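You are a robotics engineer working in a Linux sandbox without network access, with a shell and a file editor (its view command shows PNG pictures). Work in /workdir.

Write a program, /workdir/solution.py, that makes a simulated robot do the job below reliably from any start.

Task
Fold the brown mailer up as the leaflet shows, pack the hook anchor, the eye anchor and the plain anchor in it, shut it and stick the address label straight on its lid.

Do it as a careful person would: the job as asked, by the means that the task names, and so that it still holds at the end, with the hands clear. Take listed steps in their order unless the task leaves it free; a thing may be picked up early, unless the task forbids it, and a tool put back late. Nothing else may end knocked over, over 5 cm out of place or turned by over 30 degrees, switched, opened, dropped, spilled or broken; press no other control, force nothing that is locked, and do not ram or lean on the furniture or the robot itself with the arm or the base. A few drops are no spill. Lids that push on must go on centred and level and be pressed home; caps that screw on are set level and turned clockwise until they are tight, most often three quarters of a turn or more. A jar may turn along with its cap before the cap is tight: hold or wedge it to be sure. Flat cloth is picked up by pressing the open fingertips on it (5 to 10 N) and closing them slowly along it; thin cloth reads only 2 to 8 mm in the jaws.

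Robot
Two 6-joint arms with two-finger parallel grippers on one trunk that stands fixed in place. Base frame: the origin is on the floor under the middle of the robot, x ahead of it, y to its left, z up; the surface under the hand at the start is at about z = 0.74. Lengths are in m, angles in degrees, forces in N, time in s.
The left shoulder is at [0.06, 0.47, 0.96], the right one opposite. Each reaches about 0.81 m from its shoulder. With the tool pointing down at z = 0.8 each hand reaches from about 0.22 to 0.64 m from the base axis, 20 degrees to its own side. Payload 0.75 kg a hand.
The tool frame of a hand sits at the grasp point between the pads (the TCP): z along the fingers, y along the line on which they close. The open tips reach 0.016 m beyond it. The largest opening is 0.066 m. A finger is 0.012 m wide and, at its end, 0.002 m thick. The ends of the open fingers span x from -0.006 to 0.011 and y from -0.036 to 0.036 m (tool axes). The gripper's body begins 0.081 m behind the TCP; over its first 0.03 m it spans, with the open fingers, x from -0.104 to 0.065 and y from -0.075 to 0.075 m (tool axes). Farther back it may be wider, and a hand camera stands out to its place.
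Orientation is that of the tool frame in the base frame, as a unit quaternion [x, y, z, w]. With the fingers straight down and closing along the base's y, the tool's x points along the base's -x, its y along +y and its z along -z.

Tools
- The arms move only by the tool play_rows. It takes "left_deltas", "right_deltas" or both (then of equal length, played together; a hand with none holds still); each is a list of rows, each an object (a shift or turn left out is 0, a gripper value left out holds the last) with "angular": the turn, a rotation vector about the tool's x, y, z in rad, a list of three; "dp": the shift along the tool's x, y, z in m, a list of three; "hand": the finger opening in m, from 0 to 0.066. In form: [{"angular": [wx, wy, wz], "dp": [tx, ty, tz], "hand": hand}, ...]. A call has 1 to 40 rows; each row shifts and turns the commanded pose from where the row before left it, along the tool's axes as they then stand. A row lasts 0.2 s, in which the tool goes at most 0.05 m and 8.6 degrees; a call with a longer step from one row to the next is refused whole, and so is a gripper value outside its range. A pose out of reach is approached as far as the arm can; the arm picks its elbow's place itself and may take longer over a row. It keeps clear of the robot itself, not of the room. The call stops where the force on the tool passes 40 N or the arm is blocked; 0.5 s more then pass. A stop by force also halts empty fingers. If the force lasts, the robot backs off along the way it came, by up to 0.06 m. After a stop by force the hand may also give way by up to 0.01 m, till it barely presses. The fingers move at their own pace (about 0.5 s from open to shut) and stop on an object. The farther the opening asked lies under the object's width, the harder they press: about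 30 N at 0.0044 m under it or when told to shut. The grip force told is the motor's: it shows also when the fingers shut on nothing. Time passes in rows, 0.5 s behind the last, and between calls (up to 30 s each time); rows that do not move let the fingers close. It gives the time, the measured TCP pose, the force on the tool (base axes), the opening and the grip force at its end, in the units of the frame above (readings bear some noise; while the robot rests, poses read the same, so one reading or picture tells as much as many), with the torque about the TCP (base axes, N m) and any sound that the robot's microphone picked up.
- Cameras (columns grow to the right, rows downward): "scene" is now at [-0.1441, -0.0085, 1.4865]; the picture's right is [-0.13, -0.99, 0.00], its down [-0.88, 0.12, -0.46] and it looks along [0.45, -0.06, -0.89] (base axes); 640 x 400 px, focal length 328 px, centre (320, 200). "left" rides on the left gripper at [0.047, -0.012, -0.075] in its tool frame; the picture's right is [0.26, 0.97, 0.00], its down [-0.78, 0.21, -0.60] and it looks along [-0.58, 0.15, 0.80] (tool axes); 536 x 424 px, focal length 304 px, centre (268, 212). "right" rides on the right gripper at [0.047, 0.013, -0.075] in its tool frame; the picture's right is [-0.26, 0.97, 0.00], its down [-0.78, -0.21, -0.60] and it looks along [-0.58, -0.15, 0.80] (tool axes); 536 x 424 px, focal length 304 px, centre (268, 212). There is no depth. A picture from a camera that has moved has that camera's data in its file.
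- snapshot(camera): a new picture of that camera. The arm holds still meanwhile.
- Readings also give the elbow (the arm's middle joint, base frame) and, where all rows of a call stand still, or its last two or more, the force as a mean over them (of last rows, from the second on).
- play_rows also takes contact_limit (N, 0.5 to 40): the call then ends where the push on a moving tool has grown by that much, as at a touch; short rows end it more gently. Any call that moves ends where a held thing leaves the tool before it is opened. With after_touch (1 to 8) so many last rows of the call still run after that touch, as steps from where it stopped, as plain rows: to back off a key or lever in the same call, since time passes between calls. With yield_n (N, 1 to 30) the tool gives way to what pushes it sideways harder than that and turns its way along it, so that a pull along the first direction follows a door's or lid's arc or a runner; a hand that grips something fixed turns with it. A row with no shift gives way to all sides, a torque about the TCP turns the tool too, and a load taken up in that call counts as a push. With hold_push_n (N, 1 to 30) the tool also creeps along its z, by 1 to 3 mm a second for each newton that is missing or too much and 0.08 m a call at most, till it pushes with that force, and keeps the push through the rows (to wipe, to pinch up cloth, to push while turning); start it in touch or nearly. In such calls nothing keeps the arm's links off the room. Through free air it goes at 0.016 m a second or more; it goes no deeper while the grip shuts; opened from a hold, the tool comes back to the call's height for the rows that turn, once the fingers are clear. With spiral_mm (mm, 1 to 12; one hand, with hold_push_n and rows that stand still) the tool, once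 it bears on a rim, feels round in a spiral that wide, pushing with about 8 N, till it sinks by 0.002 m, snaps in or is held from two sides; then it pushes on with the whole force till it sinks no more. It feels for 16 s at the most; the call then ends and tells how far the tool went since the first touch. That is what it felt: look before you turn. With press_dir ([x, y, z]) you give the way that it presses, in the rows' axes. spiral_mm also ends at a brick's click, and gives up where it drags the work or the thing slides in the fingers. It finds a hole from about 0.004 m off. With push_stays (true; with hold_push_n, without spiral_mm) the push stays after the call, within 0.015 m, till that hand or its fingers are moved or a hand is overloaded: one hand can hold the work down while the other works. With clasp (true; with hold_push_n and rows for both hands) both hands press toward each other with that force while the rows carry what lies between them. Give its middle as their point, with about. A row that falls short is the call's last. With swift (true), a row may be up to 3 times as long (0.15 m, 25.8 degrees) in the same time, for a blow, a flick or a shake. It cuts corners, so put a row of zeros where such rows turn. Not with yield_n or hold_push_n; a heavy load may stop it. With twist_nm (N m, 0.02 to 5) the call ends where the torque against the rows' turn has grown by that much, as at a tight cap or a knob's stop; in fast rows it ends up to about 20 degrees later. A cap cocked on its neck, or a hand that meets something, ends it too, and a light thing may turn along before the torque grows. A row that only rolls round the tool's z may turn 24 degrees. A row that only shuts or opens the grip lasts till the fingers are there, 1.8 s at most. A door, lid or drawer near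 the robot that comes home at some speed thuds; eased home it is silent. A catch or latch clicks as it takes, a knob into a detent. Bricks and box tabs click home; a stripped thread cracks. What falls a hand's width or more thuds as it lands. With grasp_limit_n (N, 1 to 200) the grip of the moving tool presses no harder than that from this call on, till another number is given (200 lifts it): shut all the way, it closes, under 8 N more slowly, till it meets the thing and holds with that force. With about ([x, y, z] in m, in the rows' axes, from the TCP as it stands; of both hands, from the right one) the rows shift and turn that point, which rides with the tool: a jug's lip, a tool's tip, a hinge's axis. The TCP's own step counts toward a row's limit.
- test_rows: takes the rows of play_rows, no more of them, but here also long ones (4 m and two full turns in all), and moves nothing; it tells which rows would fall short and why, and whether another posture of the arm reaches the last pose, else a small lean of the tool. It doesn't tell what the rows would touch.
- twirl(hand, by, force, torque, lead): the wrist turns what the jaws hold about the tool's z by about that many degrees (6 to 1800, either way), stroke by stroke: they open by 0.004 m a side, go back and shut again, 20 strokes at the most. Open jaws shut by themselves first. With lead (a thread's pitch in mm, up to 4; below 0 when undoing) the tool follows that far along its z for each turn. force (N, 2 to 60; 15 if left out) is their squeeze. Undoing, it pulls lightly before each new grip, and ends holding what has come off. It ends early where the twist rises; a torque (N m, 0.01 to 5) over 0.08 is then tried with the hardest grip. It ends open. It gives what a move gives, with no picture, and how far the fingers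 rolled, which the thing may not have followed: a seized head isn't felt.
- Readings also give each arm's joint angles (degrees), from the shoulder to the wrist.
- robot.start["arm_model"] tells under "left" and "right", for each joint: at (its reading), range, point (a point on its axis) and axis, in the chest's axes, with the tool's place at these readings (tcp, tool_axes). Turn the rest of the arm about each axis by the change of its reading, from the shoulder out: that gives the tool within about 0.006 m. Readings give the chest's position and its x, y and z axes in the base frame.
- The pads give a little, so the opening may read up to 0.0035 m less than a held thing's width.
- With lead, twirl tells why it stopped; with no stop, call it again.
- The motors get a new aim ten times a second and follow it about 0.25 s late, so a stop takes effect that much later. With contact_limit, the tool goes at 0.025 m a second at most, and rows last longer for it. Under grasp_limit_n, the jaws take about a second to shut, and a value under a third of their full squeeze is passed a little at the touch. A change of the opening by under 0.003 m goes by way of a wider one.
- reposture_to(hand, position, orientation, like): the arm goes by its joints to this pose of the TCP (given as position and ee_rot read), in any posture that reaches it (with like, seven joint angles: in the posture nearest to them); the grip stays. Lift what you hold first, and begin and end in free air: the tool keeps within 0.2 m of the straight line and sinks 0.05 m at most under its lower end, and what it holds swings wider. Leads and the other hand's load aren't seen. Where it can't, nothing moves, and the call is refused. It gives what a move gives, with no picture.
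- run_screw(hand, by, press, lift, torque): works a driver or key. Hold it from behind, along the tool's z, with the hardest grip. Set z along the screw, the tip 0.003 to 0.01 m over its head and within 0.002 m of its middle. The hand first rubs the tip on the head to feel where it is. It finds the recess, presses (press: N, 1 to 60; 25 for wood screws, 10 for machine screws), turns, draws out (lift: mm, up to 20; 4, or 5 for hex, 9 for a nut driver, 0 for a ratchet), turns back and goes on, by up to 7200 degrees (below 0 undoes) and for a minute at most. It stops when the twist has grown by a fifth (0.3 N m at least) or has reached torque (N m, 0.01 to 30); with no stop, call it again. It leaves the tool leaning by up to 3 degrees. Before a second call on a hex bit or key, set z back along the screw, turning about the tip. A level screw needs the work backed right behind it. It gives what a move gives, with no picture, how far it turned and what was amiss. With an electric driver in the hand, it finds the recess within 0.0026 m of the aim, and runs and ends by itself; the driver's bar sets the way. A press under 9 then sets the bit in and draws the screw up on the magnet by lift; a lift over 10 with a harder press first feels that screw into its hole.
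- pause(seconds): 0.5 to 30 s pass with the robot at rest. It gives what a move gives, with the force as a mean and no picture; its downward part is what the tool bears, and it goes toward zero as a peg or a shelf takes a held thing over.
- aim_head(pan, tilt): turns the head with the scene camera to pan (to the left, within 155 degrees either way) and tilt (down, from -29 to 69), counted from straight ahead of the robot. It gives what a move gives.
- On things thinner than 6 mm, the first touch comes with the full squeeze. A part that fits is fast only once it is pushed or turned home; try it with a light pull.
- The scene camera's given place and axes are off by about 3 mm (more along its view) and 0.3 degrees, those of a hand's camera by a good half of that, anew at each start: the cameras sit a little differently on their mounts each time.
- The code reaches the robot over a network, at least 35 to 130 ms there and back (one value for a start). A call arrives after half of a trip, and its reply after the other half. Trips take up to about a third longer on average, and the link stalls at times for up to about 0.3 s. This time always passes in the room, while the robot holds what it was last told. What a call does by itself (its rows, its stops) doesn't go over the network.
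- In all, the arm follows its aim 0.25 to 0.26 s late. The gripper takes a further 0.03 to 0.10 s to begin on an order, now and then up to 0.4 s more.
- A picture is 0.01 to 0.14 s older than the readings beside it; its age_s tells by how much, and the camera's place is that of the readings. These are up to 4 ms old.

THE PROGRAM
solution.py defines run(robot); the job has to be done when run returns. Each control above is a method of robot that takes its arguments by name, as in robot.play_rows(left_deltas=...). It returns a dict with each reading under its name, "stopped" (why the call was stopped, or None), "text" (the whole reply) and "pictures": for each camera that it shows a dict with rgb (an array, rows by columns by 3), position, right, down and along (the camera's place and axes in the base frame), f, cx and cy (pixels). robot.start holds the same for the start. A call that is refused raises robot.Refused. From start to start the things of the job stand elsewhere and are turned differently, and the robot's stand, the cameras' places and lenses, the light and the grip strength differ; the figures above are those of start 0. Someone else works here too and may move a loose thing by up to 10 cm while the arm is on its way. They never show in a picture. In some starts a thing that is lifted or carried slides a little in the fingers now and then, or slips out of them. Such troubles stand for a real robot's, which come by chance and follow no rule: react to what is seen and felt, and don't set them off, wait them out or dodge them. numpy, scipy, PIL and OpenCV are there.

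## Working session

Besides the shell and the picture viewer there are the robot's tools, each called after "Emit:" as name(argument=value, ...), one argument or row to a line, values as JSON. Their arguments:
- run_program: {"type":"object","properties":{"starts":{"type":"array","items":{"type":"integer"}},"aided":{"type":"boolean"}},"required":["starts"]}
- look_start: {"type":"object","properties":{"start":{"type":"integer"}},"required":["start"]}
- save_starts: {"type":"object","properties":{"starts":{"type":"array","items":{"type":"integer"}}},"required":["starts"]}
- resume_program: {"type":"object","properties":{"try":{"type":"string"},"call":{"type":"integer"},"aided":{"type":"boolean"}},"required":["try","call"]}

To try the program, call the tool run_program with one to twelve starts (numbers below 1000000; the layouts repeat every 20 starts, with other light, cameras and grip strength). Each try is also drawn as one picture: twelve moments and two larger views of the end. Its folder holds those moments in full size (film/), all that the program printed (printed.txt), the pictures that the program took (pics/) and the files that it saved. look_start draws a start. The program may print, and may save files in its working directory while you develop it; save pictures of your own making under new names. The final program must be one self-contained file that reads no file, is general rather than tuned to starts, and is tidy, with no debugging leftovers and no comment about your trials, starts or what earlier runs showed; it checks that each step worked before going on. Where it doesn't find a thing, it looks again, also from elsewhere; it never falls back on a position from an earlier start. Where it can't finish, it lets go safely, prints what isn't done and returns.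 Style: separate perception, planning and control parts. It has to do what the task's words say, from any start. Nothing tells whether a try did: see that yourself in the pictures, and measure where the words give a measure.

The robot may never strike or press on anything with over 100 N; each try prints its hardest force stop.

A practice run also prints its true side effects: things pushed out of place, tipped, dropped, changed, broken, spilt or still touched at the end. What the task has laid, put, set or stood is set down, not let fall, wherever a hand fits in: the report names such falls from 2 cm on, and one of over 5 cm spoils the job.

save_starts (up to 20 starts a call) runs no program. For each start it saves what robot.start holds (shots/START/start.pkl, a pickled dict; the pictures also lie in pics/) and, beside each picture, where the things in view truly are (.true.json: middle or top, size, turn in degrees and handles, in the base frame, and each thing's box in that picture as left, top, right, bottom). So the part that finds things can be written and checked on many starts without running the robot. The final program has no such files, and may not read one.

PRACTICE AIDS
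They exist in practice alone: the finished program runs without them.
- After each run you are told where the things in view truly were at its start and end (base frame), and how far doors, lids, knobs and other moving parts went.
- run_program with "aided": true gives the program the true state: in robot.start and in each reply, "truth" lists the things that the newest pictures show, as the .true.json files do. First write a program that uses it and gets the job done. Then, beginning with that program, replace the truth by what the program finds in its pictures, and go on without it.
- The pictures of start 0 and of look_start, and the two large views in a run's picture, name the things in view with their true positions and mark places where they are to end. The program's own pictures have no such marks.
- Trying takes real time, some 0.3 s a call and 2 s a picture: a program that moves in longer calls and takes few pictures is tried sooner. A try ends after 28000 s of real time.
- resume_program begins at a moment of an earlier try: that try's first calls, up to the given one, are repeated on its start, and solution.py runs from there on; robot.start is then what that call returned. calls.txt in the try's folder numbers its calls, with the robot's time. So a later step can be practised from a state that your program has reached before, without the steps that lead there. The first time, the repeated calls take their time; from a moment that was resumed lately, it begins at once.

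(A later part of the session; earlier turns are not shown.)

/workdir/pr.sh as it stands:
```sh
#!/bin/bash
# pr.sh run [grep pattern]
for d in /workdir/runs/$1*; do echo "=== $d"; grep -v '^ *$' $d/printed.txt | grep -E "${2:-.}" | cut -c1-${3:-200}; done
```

Emit:
run_program(
  starts=[19,10],
  aided=true,
)

```text
start 19: the program ran to its end; ended at 163 s after 62 calls; force stops 0; side effects: none; picture: runs/055_start19/film.png
truly, at the start (base frame, m): brown mailer middle [0.255, -0.074, 0.741], turned -95.0 degrees; hook anchor middle [0.346, -0.319, 0.755], turned -90.0 degrees; brown mailer inside top [0.259, -0.074, 0.743], turned -95.0 degrees; eye anchor middle [0.411, -0.319, 0.755], turned -90.0 degrees; plain anchor middle [0.477, -0.3, 0.756], turned -90.0 degrees; address label middle [0.43, 0.26, 0.815], turned -91.0 degrees; brown mailer left back ear middle [0.349, 0.038, 0.741], turned to 0.0 degrees (shut 90.0, open 0.0); brown mailer left outer wall middle [0.266, 0.053, 0.741], turned to -0.0 degrees (shut 90.0, open 0.0); brown mailer left wall top middle [0.269, 0.086, 0.741], turned to 0.0 degrees (shut 90.0, open 0.0); brown mailer left lid wing middle [0.434, 0.019, 0.741], turned to 0.0 degrees (shut 90.0, open 0.0); brown mailer left inner wall middle [0.272, 0.117, 0.741], turned to 0.0 degrees (shut 90.0, open 0.0); brown mailer back wall middle [0.34, -0.081, 0.741], turned to -0.0 degrees (shut 90.0, open 0.0); brown mailer lid middle [0.424, -0.089, 0.741], turned to -0.0 degrees (shut 90.0, open 0.0); brown mailer tuck flap middle [0.503, -0.096, 0.741], turned to -0.0 degrees (shut 90.0, open 0.0); label feeder middle [0.473, 0.26, 0.777], turned -91.0 degrees; orange sample tray middle [0.41, -0.315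, 0.748], turned -90.0 degrees
truly, at the end (base frame, m): brown mailer middle [0.335, 0.014, 0.741], turned -88.0 degrees; hook anchor middle [0.347, -0.317, 0.755], turned -91.0 degrees; brown mailer inside top [0.339, 0.014, 0.743], turned -88.0 degrees; eye anchor middle [0.412, -0.318, 0.755], turned -91.0 degrees; plain anchor middle [0.479, -0.3, 0.756], turned -91.0 degrees; address label middle [0.43, 0.26, 0.815], turned -91.0 degrees; orange sample tray middle [0.412, -0.314, 0.748], turned -91.0 degrees; teal t-shirt middle [0.527, 0.519, 0.777]; blue shorts middle [0.532, -0.509, 0.772]; label feeder middle [0.473, 0.26, 0.777], turned -91.0 degrees; brown mailer left inner wall middle [0.329, 0.206, 0.742], turned to -0.0 degrees (shut 90.0, open 0.0); brown mailer right inner wall middle [0.341, -0.177, 0.742], turned to 0.0 degrees (shut 90.0, open 0.0); brown mailer left wall top middle [0.33, 0.174, 0.742], turned to -0.1 degrees (shut 90.0, open 0.0); brown mailer right wall top middle [0.34, -0.146, 0.742], turned to 0.0 degrees (shut 90.0, open 0.0); brown mailer left outer wall middle [0.331, 0.142, 0.742], turned to 0.1 degrees (shut 90.0, open 0.0); brown mailer left back ear middle [0.416, 0.136, 0.742], turned to 0.6 degrees (shut 90.0, open 0.0)
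truly, parts that move: brown mailer left back ear turns from 90 (shut) to 0 (open) degrees: 0 at the start, 0 to 0.6 on the way, 0.6 at the end; brown mailer left outer wall turns from 90 (shut) to 0 (open) degrees: -0 at the start, -0 to 0.1 on the way, 0.1 at the end; brown mailer left wall top turns from 90 (shut) to 0 (open) degrees: 0 at the start, -0.2 to 0 on the way, -0.1 at the end; brown mailer left lid wing turns from 90 (shut) to 0 (open) degrees: 0 at the start, 0 to 0 on the way, 0 at the end; brown mailer left inner wall turns from 90 (shut) to 0 (open) degrees: 0 at the start, 0 to 0 on the way, -0 at the end; brown mailer back wall turns from 90 (shut) to 0 (open) degrees: -0 at the start, -0 to -0 on the way, 0 at the end; brown mailer lid turns from 90 (shut) to 0 (open) degrees: -0 at the start, -0 to -0 on the way, -0 at the end; brown mailer tuck flap turns from 90 (shut) to 0 (open) degrees: -0 at the start, -0 to -0 on the way, -0 at the end
 the arm can: row 1 (row 1: the arm would meet the robot's body; short by 0.004 m and 0.0 degrees)"]
57   work raise_wall:1819 r(-77,-119,8) e(2.7,-6.0,-9.4) F(-3,-7,2) w54.0
Trying to raise the front wall: a hand was stopped on its way.



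                                                                                                                                                                                                                                                                                                                                                                                                                                                                                                                                                                                                                                                                                                                                                                                                                                                                                                                                                                                                                                                                                                                                                                                                                                                                                                                                                                                                                                                                                                                                                                                                                                                                                                                                                                                                                                                                                                                                                                                                                                                                                                                                                                                                                                                                                        
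END 62 step 1/17 t=163 ['raise the front wall x3 FAILED']

start 10: the program ran to its end; ended at 186 s after 73 calls; force stops 0; side effects: none; picture: runs/055_start10/film.png
truly, at the start (base frame, m): brown mailer middle [0.461, -0.001, 0.741], turned 125.0 degrees; hook anchor middle [0.344, -0.371, 0.755], turned -88.0 degrees; brown mailer inside top [0.458, -0.004, 0.743], turned 125.0 degrees; eye anchor middle [0.409, -0.369, 0.755], turned -88.0 degrees; plain anchor middle [0.475, -0.348, 0.756], turned -88.0 degrees; address label middle [0.428, 0.286, 0.815], turned -109.0 degrees; orange sample tray middle [0.409, -0.365, 0.748], turned -88.0 degrees; blue shorts middle [0.532, -0.559, 0.772]; brown mailer right back ear middle [0.323, 0.049, 0.741], turned to 0.0 degrees (shut 90.0, open 0.0); brown mailer right lid wing middle [0.259, -0.01, 0.741], turned to 0.0 degrees (shut 90.0, open 0.0); brown mailer right outer wall middle [0.388, 0.103, 0.741], turned to -0.0 degrees (shut 90.0, open 0.0); brown mailer right wall top middle [0.37, 0.13, 0.741], turned to 0.0 degrees (shut 90.0, open 0.0); brown mailer right inner wall middle [0.352, 0.156, 0.741], turned to 0.0 degrees (shut 90.0, open 0.0); brown mailer back wall middle [0.391, -0.05, 0.741], turned to -0.0 degrees (shut 90.0, open 0.0); brown mailer lid middle [0.322, -0.098, 0.741], turned to -0.0 degrees (shut 90.0, open 0.0); brown mailer left lid wing middle [0.383, -0.187, 0.741], turned to 0.0 degrees (shut 90.0, open 0.0)
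truly, at the end (base frame, m): brown mailer middle [0.322, 0.024, 0.742], turned -153.0 degrees; hook anchor middle [0.344, -0.371, 0.755], turned -88.0 degrees; brown mailer inside top [0.324, 0.02, 0.743], turned -153.0 degrees; eye anchor middle [0.409, -0.369, 0.755], turned -88.0 degrees; plain anchor middle [0.475, -0.348, 0.756], turned -88.0 degrees; address label middle [0.428, 0.286, 0.815], turned -109.0 degrees; orange sample tray middle [0.409, -0.365, 0.748], turned -88.0 degrees; teal t-shirt middle [0.527, 0.469, 0.777]; label feeder middle [0.468, 0.271, 0.777], turned -109.0 degrees; blue shorts middle [0.532, -0.559, 0.772]; brown mailer right lid wing middle [0.304, -0.177, 0.742], turned to 0.7 degrees (shut 90.0, open 0.0); brown mailer tuck flap middle [0.436, -0.198, 0.742], turned to 0.0 degrees (shut 90.0, open 0.0); brown mailer left front ear middle [0.39, 0.153, 0.742], turned to 0.7 degrees (shut 90.0, open 0.0); brown mailer lid middle [0.4, -0.127, 0.742], turned to 0.0 degrees (shut 90.0, open 0.0); brown mailer right back ear middle [0.254, -0.106, 0.742], turned to 0.8 degrees (shut 90.0, open 0.0); brown mailer front wall middle [0.283, 0.099, 0.742], turned to -0.1 degrees (shut 90.0, open 0.0)
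truly, parts that move: brown mailer right back ear turns from 90 (shut) to 0 (open) degrees: 0 at the start, 0 to 0.8 on the way, 0.8 at the end; brown mailer right lid wing turns from 90 (shut) to 0 (open) degrees: 0 at the start, 0 to 0.7 on the way, 0.7 at the end; brown mailer right outer wall turns from 90 (shut) to 0 (open) degrees: -0 at the start, -0 to 0.2 on the way, 0 at the end; brown mailer right wall top turns from 90 (shut) to 0 (open) degrees: 0 at the start, 0 to 0 on the way, -0 at the end; brown mailer right inner wall turns from 90 (shut) to 0 (open) degrees: 0 at the start, 0 to 0 on the way, 0 at the end; brown mailer back wall turns from 90 (shut) to 0 (open) degrees: -0 at the start, -0 to -0 on the way, 0 at the end; brown mailer lid turns from 90 (shut) to 0 (open) degrees: -0 at the start, -0 to -0 on the way, 0 at the end; brown mailer left lid wing turns from 90 (shut) to 0 (open) degrees: 0 at the start, 0 to 0.5 on the way, 0.5 at the end
3,985) e(0.0,0.0,0.0) F(0,1,-4) w66.2
Trying to raise the front wall: a hand was stopped on its way.
73   hover _run_module_as_main:203 l(341,435,999) e(10.9,14.6,-0.9) F(-1,-1,-4) w65.7 r(330,-421,1003) e(0.1,-0.9,3.1) F(-6,-2,-4) w66.2



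                                                                                                                                                                                                                                                                                                                                                                                                                                                                                                                                                                                                                                                                                                                                                                                                                                                                                                                                                                                                                                                                                                                                                                                                                                                                                                                                                                                                                                                                                                                                                                                                                                                                                                                                                                                                                                                                                                                                                                                                                                                                                                                                                                                                                                                                                        
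END 73 step 1/17 t=186 ['raise the front wall x3 FAILED']
```

```bash
cd /workdir; ./pr.sh 055
```

```text
=== /workdir/runs/055_start10
## 0 gauge the arms t=0
3 search ok 0.83/134 err(4.3,-1.8,0.1,0.1) at(461,-1,-145) 9s
5 left ok 0.68/134 err(2.3,4.4,0.4,-0.0) at(461,-1,-145)
6 right ok 0.67/143 err(0.2,5.0,0.7,0.2) at(461,-1,-145)
8 left ok 0.71/142 err(-0.0,4.9,0.6,0.1) at(461,-1,-145)
9 right ok 0.58/144 err(0.6,4.1,-0.2,-0.2) at(461,-1,-145)
11 left ok 0.67/97 err(0.4,4.3,-0.3,-0.2) at(461,-1,-145)
12 right ok 0.66/149 err(0.5,4.3,-0.4,-0.3) at(461,-1,-145)
## 12 raise the front wall t=27
13   hover park:1718 l(329,426,1001) e(-1.4,6.4,0.7) F(-0,-0,-5) w66.0 r(326,-417,1003) e(-4.4,3.1,2.7) F(-2,1,-6) w66.0
14 search ok 0.84/133 err(0.7,4.0,-0.4,-0.1) at(461,-1,-145) 3s
16 left ok 0.69/117 err(0.5,4.3,-0.2,-0.4) at(461,-1,-145)
17 right ok 0.66/131 err(0.9,4.5,-0.4,-0.4) at(461,-1,-145)
18   near raise_wall:1818 l(-45,-65,12) e(0.2,0.9,-2.7) F(1,-1,3) w0.0 r(45,69,12) e(0.0,3.4,-2.7) F(-2,0,3) w0.0
20   work raise_wall:1818 l(143,-177,5) e(6.8,-1.8,2.0) F(3,3,5) w0.0 r(110,-13,3) e(-5.3,2.9,0.3) F(-9,-3,3) w0.0
22   hover raise_wall:1818 l(331,427,1001) e(1.1,6.7,1.3) F(1,-0,-4) w65.9 r(327,-417,1006) e(-3.1,2.8,5.7) F(-2,-0,-5) w66.1
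23 search ok 0.80/95 err(2.7,3.1,-0.3,0.3) at(337,23,-116) 3s
25 left ok 0.71/111 err(2.3,2.9,-0.4,0.3) at(337,23,-116)
26 right ok 0.62/126 err(2.3,3.4,-0.5,0.3) at(337,23,-116)
27   near raise_wall:1818 l(-73,-34,14) e(-0.6,1.1,-0.8) F(2,2,4) w0.0 r(73,38,15) e(1.0,3.5,0.0) F(-2,0,4) w0.0
28   work raise_wall:1818 l(-15,-118,5) e(1.4,-5.8,1.7) F(-1,-7,12) w0.0 r(44,42,4) e(-0.8,6.6,0.8) F(1,-0,6) w0.0
30   hover raise_wall:1818 l(330,423,999) e(0.2,3.4,-0.7) F(-3,-0,-5) w66.1 r(327,-418,1005) e(-2.5,2.1,5.1) F(-0,1,-5) w65.5
31 search ok 0.81/86 err(2.7,3.1,-0.5,0.4) at(313,32,-97) 3s
33 left ok 0.72/108 err(2.4,2.6,-0.7,0.4) at(313,32,-97)
34 right ok 0.61/112 err(2.4,2.5,-0.7,0.3) at(313,32,-97)
35   near raise_wall:1818 l(-81,-10,16) e(-1.1,-0.5,0.7) F(1,1,3) w0.2 r(81,8,16) e(1.8,-0.9,1.3) F(-2,1,3) w0.0
  !! 36  ["left hand out of reach, approached as far as the arm can: row 23 (row 23: the arm would meet the robot's body; short by 0.004 m and 0.0 degrees)"]
36   work raise_wall:1818 l(-41,-76,5) e(-2.2,-0.2,2.0) F(-1,6,5) w0.2 r(67,50,4) e(-0.6,6.5,1.0) F(12,-8,12) w0.0
39 search ok 0.81/92 err(4.1,2.8,-0.7,-0.2) at(310,22,-87) 4s
40   hover raise_wall:1818 l(-80,-7,92) e(0.3,-11.3,-0.7) F(-7,-4,1) w65.6 r(79,5,92) e(-0.9,8.7,-0.5) F(7,-6,1) w65.9
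41 left ok 0.70/111 err(3.7,2.5,-0.8,-0.1) at(310,22,-87)
42 right ok 0.63/112 err(3.8,2.3,-0.8,-0.1) at(310,22,-87)
43   near raise_wall:1818 l(-81,2,13) e(-1.0,-1.9,-2.2) F(1,-0,4) w0.0 r(77,2,16) e(-2.8,5.8,0.8) F(-2,2,2) w0.0
  !! 44  ["left hand out of reach, approached as far as the arm can: row 21 (row 21: the arm would meet the robot's body; short by 0.005 m and 0.0 degrees)"]
44   work raise_wall:1818 l(-58,-75,5) e(2.0,-11.7,2.1) F(2,5,2) w0.0 r(70,42,4) e(2.0,8.0,1.1) F(10,-10,9) w0.0
46   hover raise_wall:1818 l(334,423,1004) e(4.3,3.0,4.0) F(-4,0,-4) w65.7 r(315,-420,994) e(-14.6,0.3,-5.7) F(0,0,-4) w65.9
47 search ok 0.81/91 err(4.4,1.4,-0.8,-0.6) at(310,20,-78) 4s
48   hover raise_wall:1818 l(-76,1,98) e(2.8,-15.3,4.5) F(-6,-3,2) w65.7 r(77,-3,97) e(-1.8,13.3,4.0) F(6,-7,1) w65.9
49 left ok 0.70/116 err(4.3,1.1,-0.8,-0.6) at(310,20,-78)
50 right ok 0.65/120 err(4.2,1.1,-0.9,-0.6) at(310,20,-78)
51   near raise_wall:1818 l(-79,12,15) e(-0.2,-4.3,-0.4) F(2,1,3) w0.0 r(77,-12,17) e(-1.6,3.7,1.6) F(-1,1,4) w0.0
  !! 52  ["left hand out of reach, approached as far as the arm can: row 21 (row 21: the arm would meet the robot's body; short by 0.004 m and 0.0 degrees)"]
52   work raise_wall:1818 l(-68,-71,5) e(-0.8,-17.6,2.4) F(-8,-0,3) w0.0 r(75,33,4) e(2.9,7.0,0.9) F(7,-11,10) w0.0
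54   hover raise_wall:1818 l(337,425,1000) e(6.9,5.1,-0.2) F(1,-1,-5) w66.0 r(305,-418,984) e(0.0,0.0,0.0) F(-1,2,-4) w66.2
Trying to raise the front wall: a hand was stopped on its way.
55   hover park:1718 l(337,425,1000) e(6.9,5.4,0.4) F(-1,-1,-4) w66.0 r(330,-422,1005) e(0.2,-2.0,5.2) F(-7,-2,-4) w66.2
56 search ok 0.80/103 err(4.0,0.9,-0.9,0.3) at(325,27,-72) 2s
57   hover raise_wall:1818 l(-67,11,91) e(8.8,-14.5,-1.8) F(-8,-3,2) w66.0 r(97,-11,94) e(0.0,0.0,0.0) F(5,-7,2) w66.2
Trying to raise the front wall: a hand was stopped on its way.
64   hover park:1718 l(334,424,1002) e(4.4,4.2,1.6) F(-0,-1,-5) w66.0 r(311,-412,988) e(-18.9,8.1,-11.8) F(7,2,3) w66.2
65 search ok 0.81/103 err(4.0,0.6,-0.9,0.2) at(325,27,-72) 3s
66   hover raise_wall:1818 l(-73,11,93) e(3.4,-14.1,0.0) F(-8,-3,1) w66.0 r(72,-26,92) e(-4.4,-0.6,-0.6) F(5,-8,2) w66.2
67 left ok 0.70/118 err(3.8,0.7,-0.9,0.3) at(325,27,-72)
68 right ok 0.63/135 err(3.7,0.6,-0.9,0.3) at(325,27,-72)
69   near raise_wall:1818 l(-77,18,14) e(-0.6,-7.2,-1.4) F(1,2,4) w0.0 r(74,-20,15) e(-2.4,5.2,0.4) F(-2,2,3) w0.0
70   work raise_wall:1818 l(-68,-69,5) e(0.3,-8.7,1.9) F(-4,-1,2) w0.0 r(83,6,4) e(3.6,5.8,1.4) F(1,-3,6) w0.0
72   hover raise_wall:1818 l(341,434,999) e(10.7,14.4,-1.4) F(-0,0,-4) w65.7 r(309,-413,985) e(0.0,0.0,0.0) F(0,1,-4) w66.2
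Trying to raise the front wall: a hand was stopped on its way.
73   hover _run_module_as_main:203 l(341,435,999) e(10.9,14.6,-0.9) F(-1,-1,-4) w65.7 r(330,-421,1003) e(0.1,-0.9,3.1) F(-6,-2,-4) w66.2
END 73 step 1/17 t=186 ['raise the front wall x3 FAILED']
=== /workdir/runs/055_start19
## 0 gauge the arms t=0
3 search ok 0.70/100 err(-1.5,4.9,0.2,-0.6) at(255,-74,-5) 9s
5 left ok 0.71/124 err(0.1,-2.1,0.3,-0.6) at(255,-74,-5)
6 right ok 0.74/154 err(-3.1,3.1,-0.2,-1.1) at(255,-74,-5)
8 left ok 0.66/155 err(-2.3,-0.7,0.9,-0.8) at(255,-74,-5)
9 right ok 0.60/105 err(-3.0,1.4,-0.5,-1.2) at(255,-74,-5)
11 left ok 0.70/78 err(-3.3,0.9,-0.2,-1.1) at(255,-74,-5)
12 right ok 0.73/110 err(-3.7,1.4,0.1,-1.2) at(255,-74,-5)
## 12 raise the front wall t=27
14 search ok 0.70/99 err(-3.7,1.4,0.1,-0.9) at(255,-74,-5) 4s
16 left ok 0.69/167 err(-3.1,0.1,0.3,-0.9) at(255,-74,-5)
17 right ok 0.70/155 err(-4.4,0.0,0.1,-1.1) at(255,-74,-5)
18   near raise_wall:1818 l(-8,82,15) e(0.8,2.6,-0.0) F(-0,-2,3) w0.1 r(8,-81,16) e(-0.8,-1.7,0.6) F(1,2,4) w0.1
19   work raise_wall:1818 l(58,172,5) e(2.4,-1.7,2.5) F(-3,4,8) w0.1 r(113,16,6) e(10.2,-5.6,3.3) F(4,0,11) w0.1
22 search ok 0.80/127 err(-4.0,-1.6,0.1,0.0) at(347,5,-4) 3s
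24 left ok 0.71/164 err(-4.0,-2.2,0.2,-0.2) at(347,5,-4)
25 right ok 0.71/152 err(-3.5,-1.7,-0.1,-0.2) at(347,5,-4)
26   near raise_wall:1818 l(-7,81,15) e(-1.0,1.6,-0.2) F(1,-2,5) w0.1 r(4,-81,16) e(-1.6,-1.3,1.0) F(2,3,3) w0.0
27   work raise_wall:1818 l(-33,88,5) e(2.1,0.3,2.1) F(1,1,10) w0.1 r(8,-69,5) e(5.2,-1.5,2.0) F(2,2,10) w0.0
30 search ok 0.78/129 err(-2.5,-1.1,-0.1,-0.8) at(335,14,2) 3s
32 right ok 0.81/147 err(-2.6,0.1,0.2,-0.9) at(335,14,2)
33   near raise_wall:1819 r(-76,-117,10) e(3.5,1.0,0.6) F(-2,-7,4) w65.9
  !! 34  ["right hand out of reach, approached as far as the arm can: row 1 (row 1: the arm would meet the robot's body; short by 0.012 m and 1.0 degrees)"]
35   work raise_wall:1819 r(-76,-116,10) e(3.5,-3.5,-8.0) F(-3,-7,3) w55.0
Trying to raise the front wall: a hand was stopped on its way.
41 search ok 0.76/129 err(-2.9,-0.6,0.2,-0.7) at(335,14,2) 4s
43 right ok 0.78/146 err(-3.1,0.1,0.4,-0.9) at(335,14,2)
44   near raise_wall:1819 r(-80,-118,10) e(0.4,0.4,0.5) F(-3,-8,3) w66.2
  !! 45  ["right hand out of reach, approached as far as the arm can: row 4 (row 4: the arm would meet the robot's body; short by 0.008 m and 1.0 degrees)"]
46   work raise_wall:1819 r(-79,-117,9) e(0.8,-4.5,-8.4) F(-3,-8,3) w54.1
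Trying to raise the front wall: a hand was stopped on its way.
52 search ok 0.77/129 err(-3.0,-0.1,0.3,-0.8) at(335,14,2) 4s
54 right ok 0.80/142 err(-2.9,0.1,0.4,-0.9) at(335,14,2)
55   near raise_wall:1819 r(-78,-119,11) e(2.2,-0.5,1.0) F(-3,-7,3) w66.0
  !! 56  ["right hand out of reach, approached as far as the arm can: row 1 (row 1: the arm would meet the robot's body; short by 0.004 m and 0.0 degrees)"]
57   work raise_wall:1819 r(-77,-119,8) e(2.7,-6.0,-9.4) F(-3,-7,2) w54.0
Trying to raise the front wall: a hand was stopped on its way.
END 62 step 1/17 t=163 ['raise the front wall x3 FAILED']
```

```bash
cd /workdir; wc -l src/*; cat mk.sh; cat src/a_geom.py
```

```text
  298 src/a_geom.py
  424 src/b_percept.py
  131 src/b_things.py
  209 src/c_control.py
  498 src/c_plan.py
  438 src/e_job.py
  123 src/z_dev.py
 2121 total
#!/bin/bash
# usage: mk.sh "RESUME" "UNTIL"   |   mk.sh final
cd /workdir
cat src/a_geom.py src/b_percept.py src/b_things.py src/c_plan.py src/c_control.py src/e_job.py > solution.py
if [ "$1" != final ]; then cat src/z_dev.py >> solution.py; echo "RESUME=${1:-None}; UNTIL=${2:-None}; $3" >> solution.py; fi
python3 -m py_compile solution.py && wc -l solution.py
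"""Folds a roll-end mailer, packs three anchors in it, shuts it and labels it.

Lengths are in mm and angles in degrees. The mailer's frame has its origin on the table
under the middle of the base, u (x) toward the lid, v (y) to the left and z up.
"""
import re
from collections import namedtuple
from copy import copy
from functools import partial
from itertools import product

import cv2
import numpy as np
from scipy import ndimage
from scipy.optimize import minimize
from scipy.spatial.distance import cdist
from scipy.spatial.transform import Rotation

# ======================================================================================
# Geometry
# ======================================================================================

U, V, Z = np.eye(3)
LEFT, RIGHT, SCENE = 1, -1, 0
HAND = {LEFT: 'left', RIGHT: 'right'}
TABLE = 740.0


def vec(*values):
    return np.array(values, float)


def unit(v):
    return np.asarray(v, float) / np.linalg.norm(v)


def at_most(v, length):
    return v * min(1, length / max(np.linalg.norm(v), 1e-9))


def sin(angle):
    return np.sin(np.radians(angle))


def cos(angle):
    return np.cos(np.radians(angle))


def atan2(y, x):
    return np.degrees(np.arctan2(y, x))


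def wrap(angle):
    return (angle + 180) % 360 - 180


def steps(start, end, most):
    """Evenly spaced values after start, up to and with end, at most `most` apart."""
    return np.linspace(start, end, max(1, int(np.ceil(abs(end - start) / most))) + 1)[1:]


def turn(axis, angle):
    """Rotation matrix about a unit axis."""
    cross = np.array([[0, -axis[2], axis[1]], [axis[2], 0, -axis[0]], [-axis[1], axis[0], 0]])
    return np.eye(3) + sin(angle) * cross + (1 - cos(angle)) * cross @ cross


def rotvec(matrix):
    return Rotation.from_matrix(matrix).as_rotvec()


def from_rotvec(vector):
    return Rotation.from_rotvec(vector).as_matrix()


class Pose(namedtuple('Pose', 'p R')):
    """A place and an orientation; also the map from that frame to its parent's."""

    def __matmul__(self, other):
        return Pose(self.p + self.R @ other.p, self.R @ other.R)

    def __call__(self, points):
        return np.asarray(points, float) @ self.R.T + self.p

    @property
    def inv(self):
        return Pose(-self.R.T @ self.p, self.R.T)

    @property
    def yaw(self):
        return atan2(self.R[1, 0], self.R[0, 0])


WORLD = Pose(np.zeros(3), np.eye(3))


def planar(x, y, yaw=0, z=0):
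    return Pose(vec(x, y, z), turn(Z, yaw))


def on_table(x, y, yaw=0, height=0):
    return planar(x, y, yaw, TABLE + height)


def hinged(point, axis, angle):
    """The motion that turns by angle about a line."""
    R = turn(axis, angle)
    return Pose(point - R @ point, R)


def between(a, b, share):
    return Pose(a.p + share * (b.p - a.p), a.R @ from_rotvec(share * rotvec(a.R.T @ b.R)))


def in_steps(poses, shift, spin):
    """Poses along a path, at most so many mm and degrees apart."""
    result = list(poses[:1])
    for a, b in zip(poses, poses[1:]):
        count = max(np.linalg.norm(b.p - a.p) / shift,
                    np.degrees(np.linalg.norm(rotvec(a.R.T @ b.R))) / spin, 1e-6)
        result += [between(a, b, share) for share in steps(0, 1, 1 / count)]
    return result


class Block(namedtuple('Block', 'pose half top')):
    """An upright box on the table: the pose of its middle, its half sides and its height."""

    def distance(self, points):
        aside = (np.abs(self.pose.inv(points)[..., :2]) - self.half).max(-1)
        return np.maximum(aside, points[..., 2] - TABLE - self.top)


def tool(back, closing):
    """Hand orientation from the direction fingertip-to-wrist and the line of closing.

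    The hand's camera lies on the side back x closing, its bulky housing opposite."""
    z = -unit(back)
    y = unit(closing - z * (closing @ z))
    return np.column_stack([np.cross(y, z), y, z])


def lean(toward, angle):
    """The vertical, leant by angle toward a level direction."""
    return cos(angle) * Z + sin(angle) * np.asarray(toward, float)


# ======================================================================================
# The arms' kinematics
# ======================================================================================

TIP = vec(3.6, 0, 16)                   # the shut fingertips, from the TCP in tool axes
UPPER_ARM, FOREARM, WRIST_TO_TCP = vec(59.55, 0, 300), 300.0, 200.0
JOINT_LOW, JOINT_HIGH = vec(-175, -104, 26, -175, -105, -175), vec(175, 70, 178, 175, 126, 175)


def shoulder(side):
    return vec(60, 470 * side, 960)


def chain(side, q):
    """Fingertip pose, and each joint's place and axis, at joint angles q."""
    p, R, joints = shoulder(side), np.eye(3), []
    links = (0 * Z, UPPER_ARM, FOREARM * Z, 0 * Z, 0 * Z, WRIST_TO_TCP * Z + TIP)
    for axis, angle, link in zip((-side * Z, V, V, -side * Z, V, -side * Z), q, links):
        joints.append((p, R @ axis))
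        R = R @ turn(axis, angle)
        p = p + R @ link
    return Pose(p, R), joints


def forward(side, q):
    return chain(side, q)[0]


def jacobian(side, q):
    """Fingertip shift per radian of each joint."""
    tip, joints = chain(side, q)
    return np.column_stack([np.cross(axis, tip.p - p) for p, axis in joints])


def postures(side, pose):
    """Joint angles for a fingertip pose, by the sign of the wrist's bend; none if too far."""
    wrist = pose(-TIP - WRIST_TO_TCP * Z) - shoulder(side)
    upper, kink = np.linalg.norm(UPPER_ARM), atan2(UPPER_ARM[0], UPPER_ARM[2])
    bend = (wrist @ wrist - upper ** 2 - FOREARM ** 2) / (2 * upper * FOREARM)
    if abs(bend) > 1:
        return {}
    bend = np.degrees(np.arccos(bend))
    yaw = atan2(wrist[1], wrist[0])
    lift = (atan2(np.hypot(*wrist[:2]), wrist[2]) - kink
            - atan2(FOREARM * sin(bend), upper + FOREARM * cos(bend)))
    M = (turn(Z, yaw) @ turn(V, lift + bend + kink)).T @ pose.R
    q = vec(-side * yaw, lift, bend + kink, -side * atan2(M[1, 2], M[0, 2]),
            np.degrees(np.arccos(np.clip(M[2, 2], -1, 1))), -side * atan2(M[2, 1], -M[2, 0]))
    return {1: q, -1: wrap(q + vec(0, 0, 0, 180, -2 * q[4], 180))}


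def allowed(q, margin=0):
    return q is not None and (q > JOINT_LOW + margin).all() and (q < JOINT_HIGH - margin).all()


def inverse(side, pose, near):
    """Joint angles for a fingertip pose, in the posture next to `near`; None if too far."""
    options = [near + wrap(q - near) for q in postures(side, pose).values()]
    return min(options, key=lambda q: np.abs(q - near).sum(), default=None)


def follow(side, q, poses, margin=0):
    """The joint angles after going straight through the poses; None if the arm can't."""
    for pose in in_steps(poses, 30, 8):
        last, q = q, inverse(side, pose, q)
        if not allowed(q, margin) or np.abs(q - last).max() > 35:
            return None
    return q


def hand_points(gap):
    """Points all over a hand, from its fingertips."""
    slices = [(-5 - 0.36 * s, 5 + 0.36 * s, gap / 2 + 2 + 0.46 * s, s) for s in range(0, 61, 12)]
    slices += [(-34, 25, 75, 92), (-34, 25, 75, 122), (-106, -30, 35, 100), (-106, -30, 35, 150),
               (25, 60, 25, 80), (-34, 30, 45, 170)]
    return np.array([(x, y, -s) for low, high, half, s in slices
                     for x in np.linspace(low, high, 3) for y in np.linspace(-half, half, 5)])


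# ======================================================================================
# The mailer
# ======================================================================================

CARD = 3.0
WALL_U, EAR_V, SIDE_V, WING_V = 56.5, 95.0, 98.3, 87.0     # creases of the flat blank
TOP_V, INNER_V, INNER_END = 156.5, 163.2, 218.5
LID_U, FLAP_U, FLAP_END = 114.6, 223.7, 275.5
FRONT, BACK = -1, 1
WALLS = {FRONT: 'front', BACK: 'back'}

Panel = namedtuple('Panel', 'parent point axis outline')


def build_panels():
    """Every panel's parent, crease and outline (u, v) in the flat blank, parents first."""
    panels = {}

    def add(name, parent, point, outward, outline):
        panels[name] = Panel(parent, vec(*point, CARD / 2), np.cross(outward, Z),
                             np.array(outline, float))

    def mirrored(half):
        return half + [(u, -v) for u, v in reversed(half)]

    add('base', None, (0, 0), U, mirrored([(-WALL_U, SIDE_V), (WALL_U, SIDE_V)]))
    add('front', 'base', (-WALL_U, 0), -U, mirrored(
        [(-104, 0.1), (-107, 7.5), (-LID_U, 10.5), (-LID_U, EAR_V), (-WALL_U, EAR_V)]))
    add('back', 'base', (WALL_U, 0), U, mirrored([(WALL_U, EAR_V), (LID_U, EAR_V)]))
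    add('lid', 'back', (LID_U, 0), U, mirrored([(LID_U, WING_V), (FLAP_U, WING_V)]))
    add('flap', 'lid', (FLAP_U, 0), U, mirrored(
        [(FLAP_U, 82), (253.5, 82), (262, 80.3), (269, 75.5), (273.8, 68.5), (FLAP_END, 60)]))
    ear = [(59, EAR_V), (59, 144), (63, 148), (96.5, 148), (110.5, 123), (112.5, EAR_V)]
    wing = [(118, WING_V), (121, 100), (128, 111), (140, 123), (152, 131), (163, 135.5),
            (200, 135.5), (216, WING_V)]
    for side in (LEFT, RIGHT):
        def strip(v0, half0, v1, half1):
            return [(-half0, side * v0), (-half1, side * v1), (half1, side * v1),
                    (half0, side * v0)]

        for end, wall in WALLS.items():
            add(('ear', end, side), wall, (0, side * EAR_V), side * V,
                [(end * u, side * v) for u, v in ear])
        add(('wing', side), 'lid', (0, side * WING_V), side * V, [(u, side * v) for u, v in wing])
        add(('outer', side), 'base', (0, side * SIDE_V), side * V,
            strip(SIDE_V, 57.5, TOP_V, 57.5))
        add(('top', side), ('outer', side), (0, side * TOP_V), side * V,
            strip(TOP_V, 57.5, INNER_V, 54))
        add(('inner', side), ('top', side), (0, side * INNER_V), side * V,
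            strip(INNER_V, 54, INNER_END, 52))
    return panels


PANELS = build_panels()
NAMES = list(PANELS)


def lineage(name):
    """A panel and those by which it hangs on the base."""
    return [] if name is None else [name] + lineage(PANELS[name].parent)


def fold(angles):
    """For each panel, the motion from the flat blank to where these angles put it."""
    places = {}
    for name, panel in PANELS.items():
        places[name] = (places.get(panel.parent, WORLD)
                        @ hinged(panel.point, panel.axis, angles.get(name, 0)))
    return places


def folded(name, angles):
    return fold(angles)[name]
```

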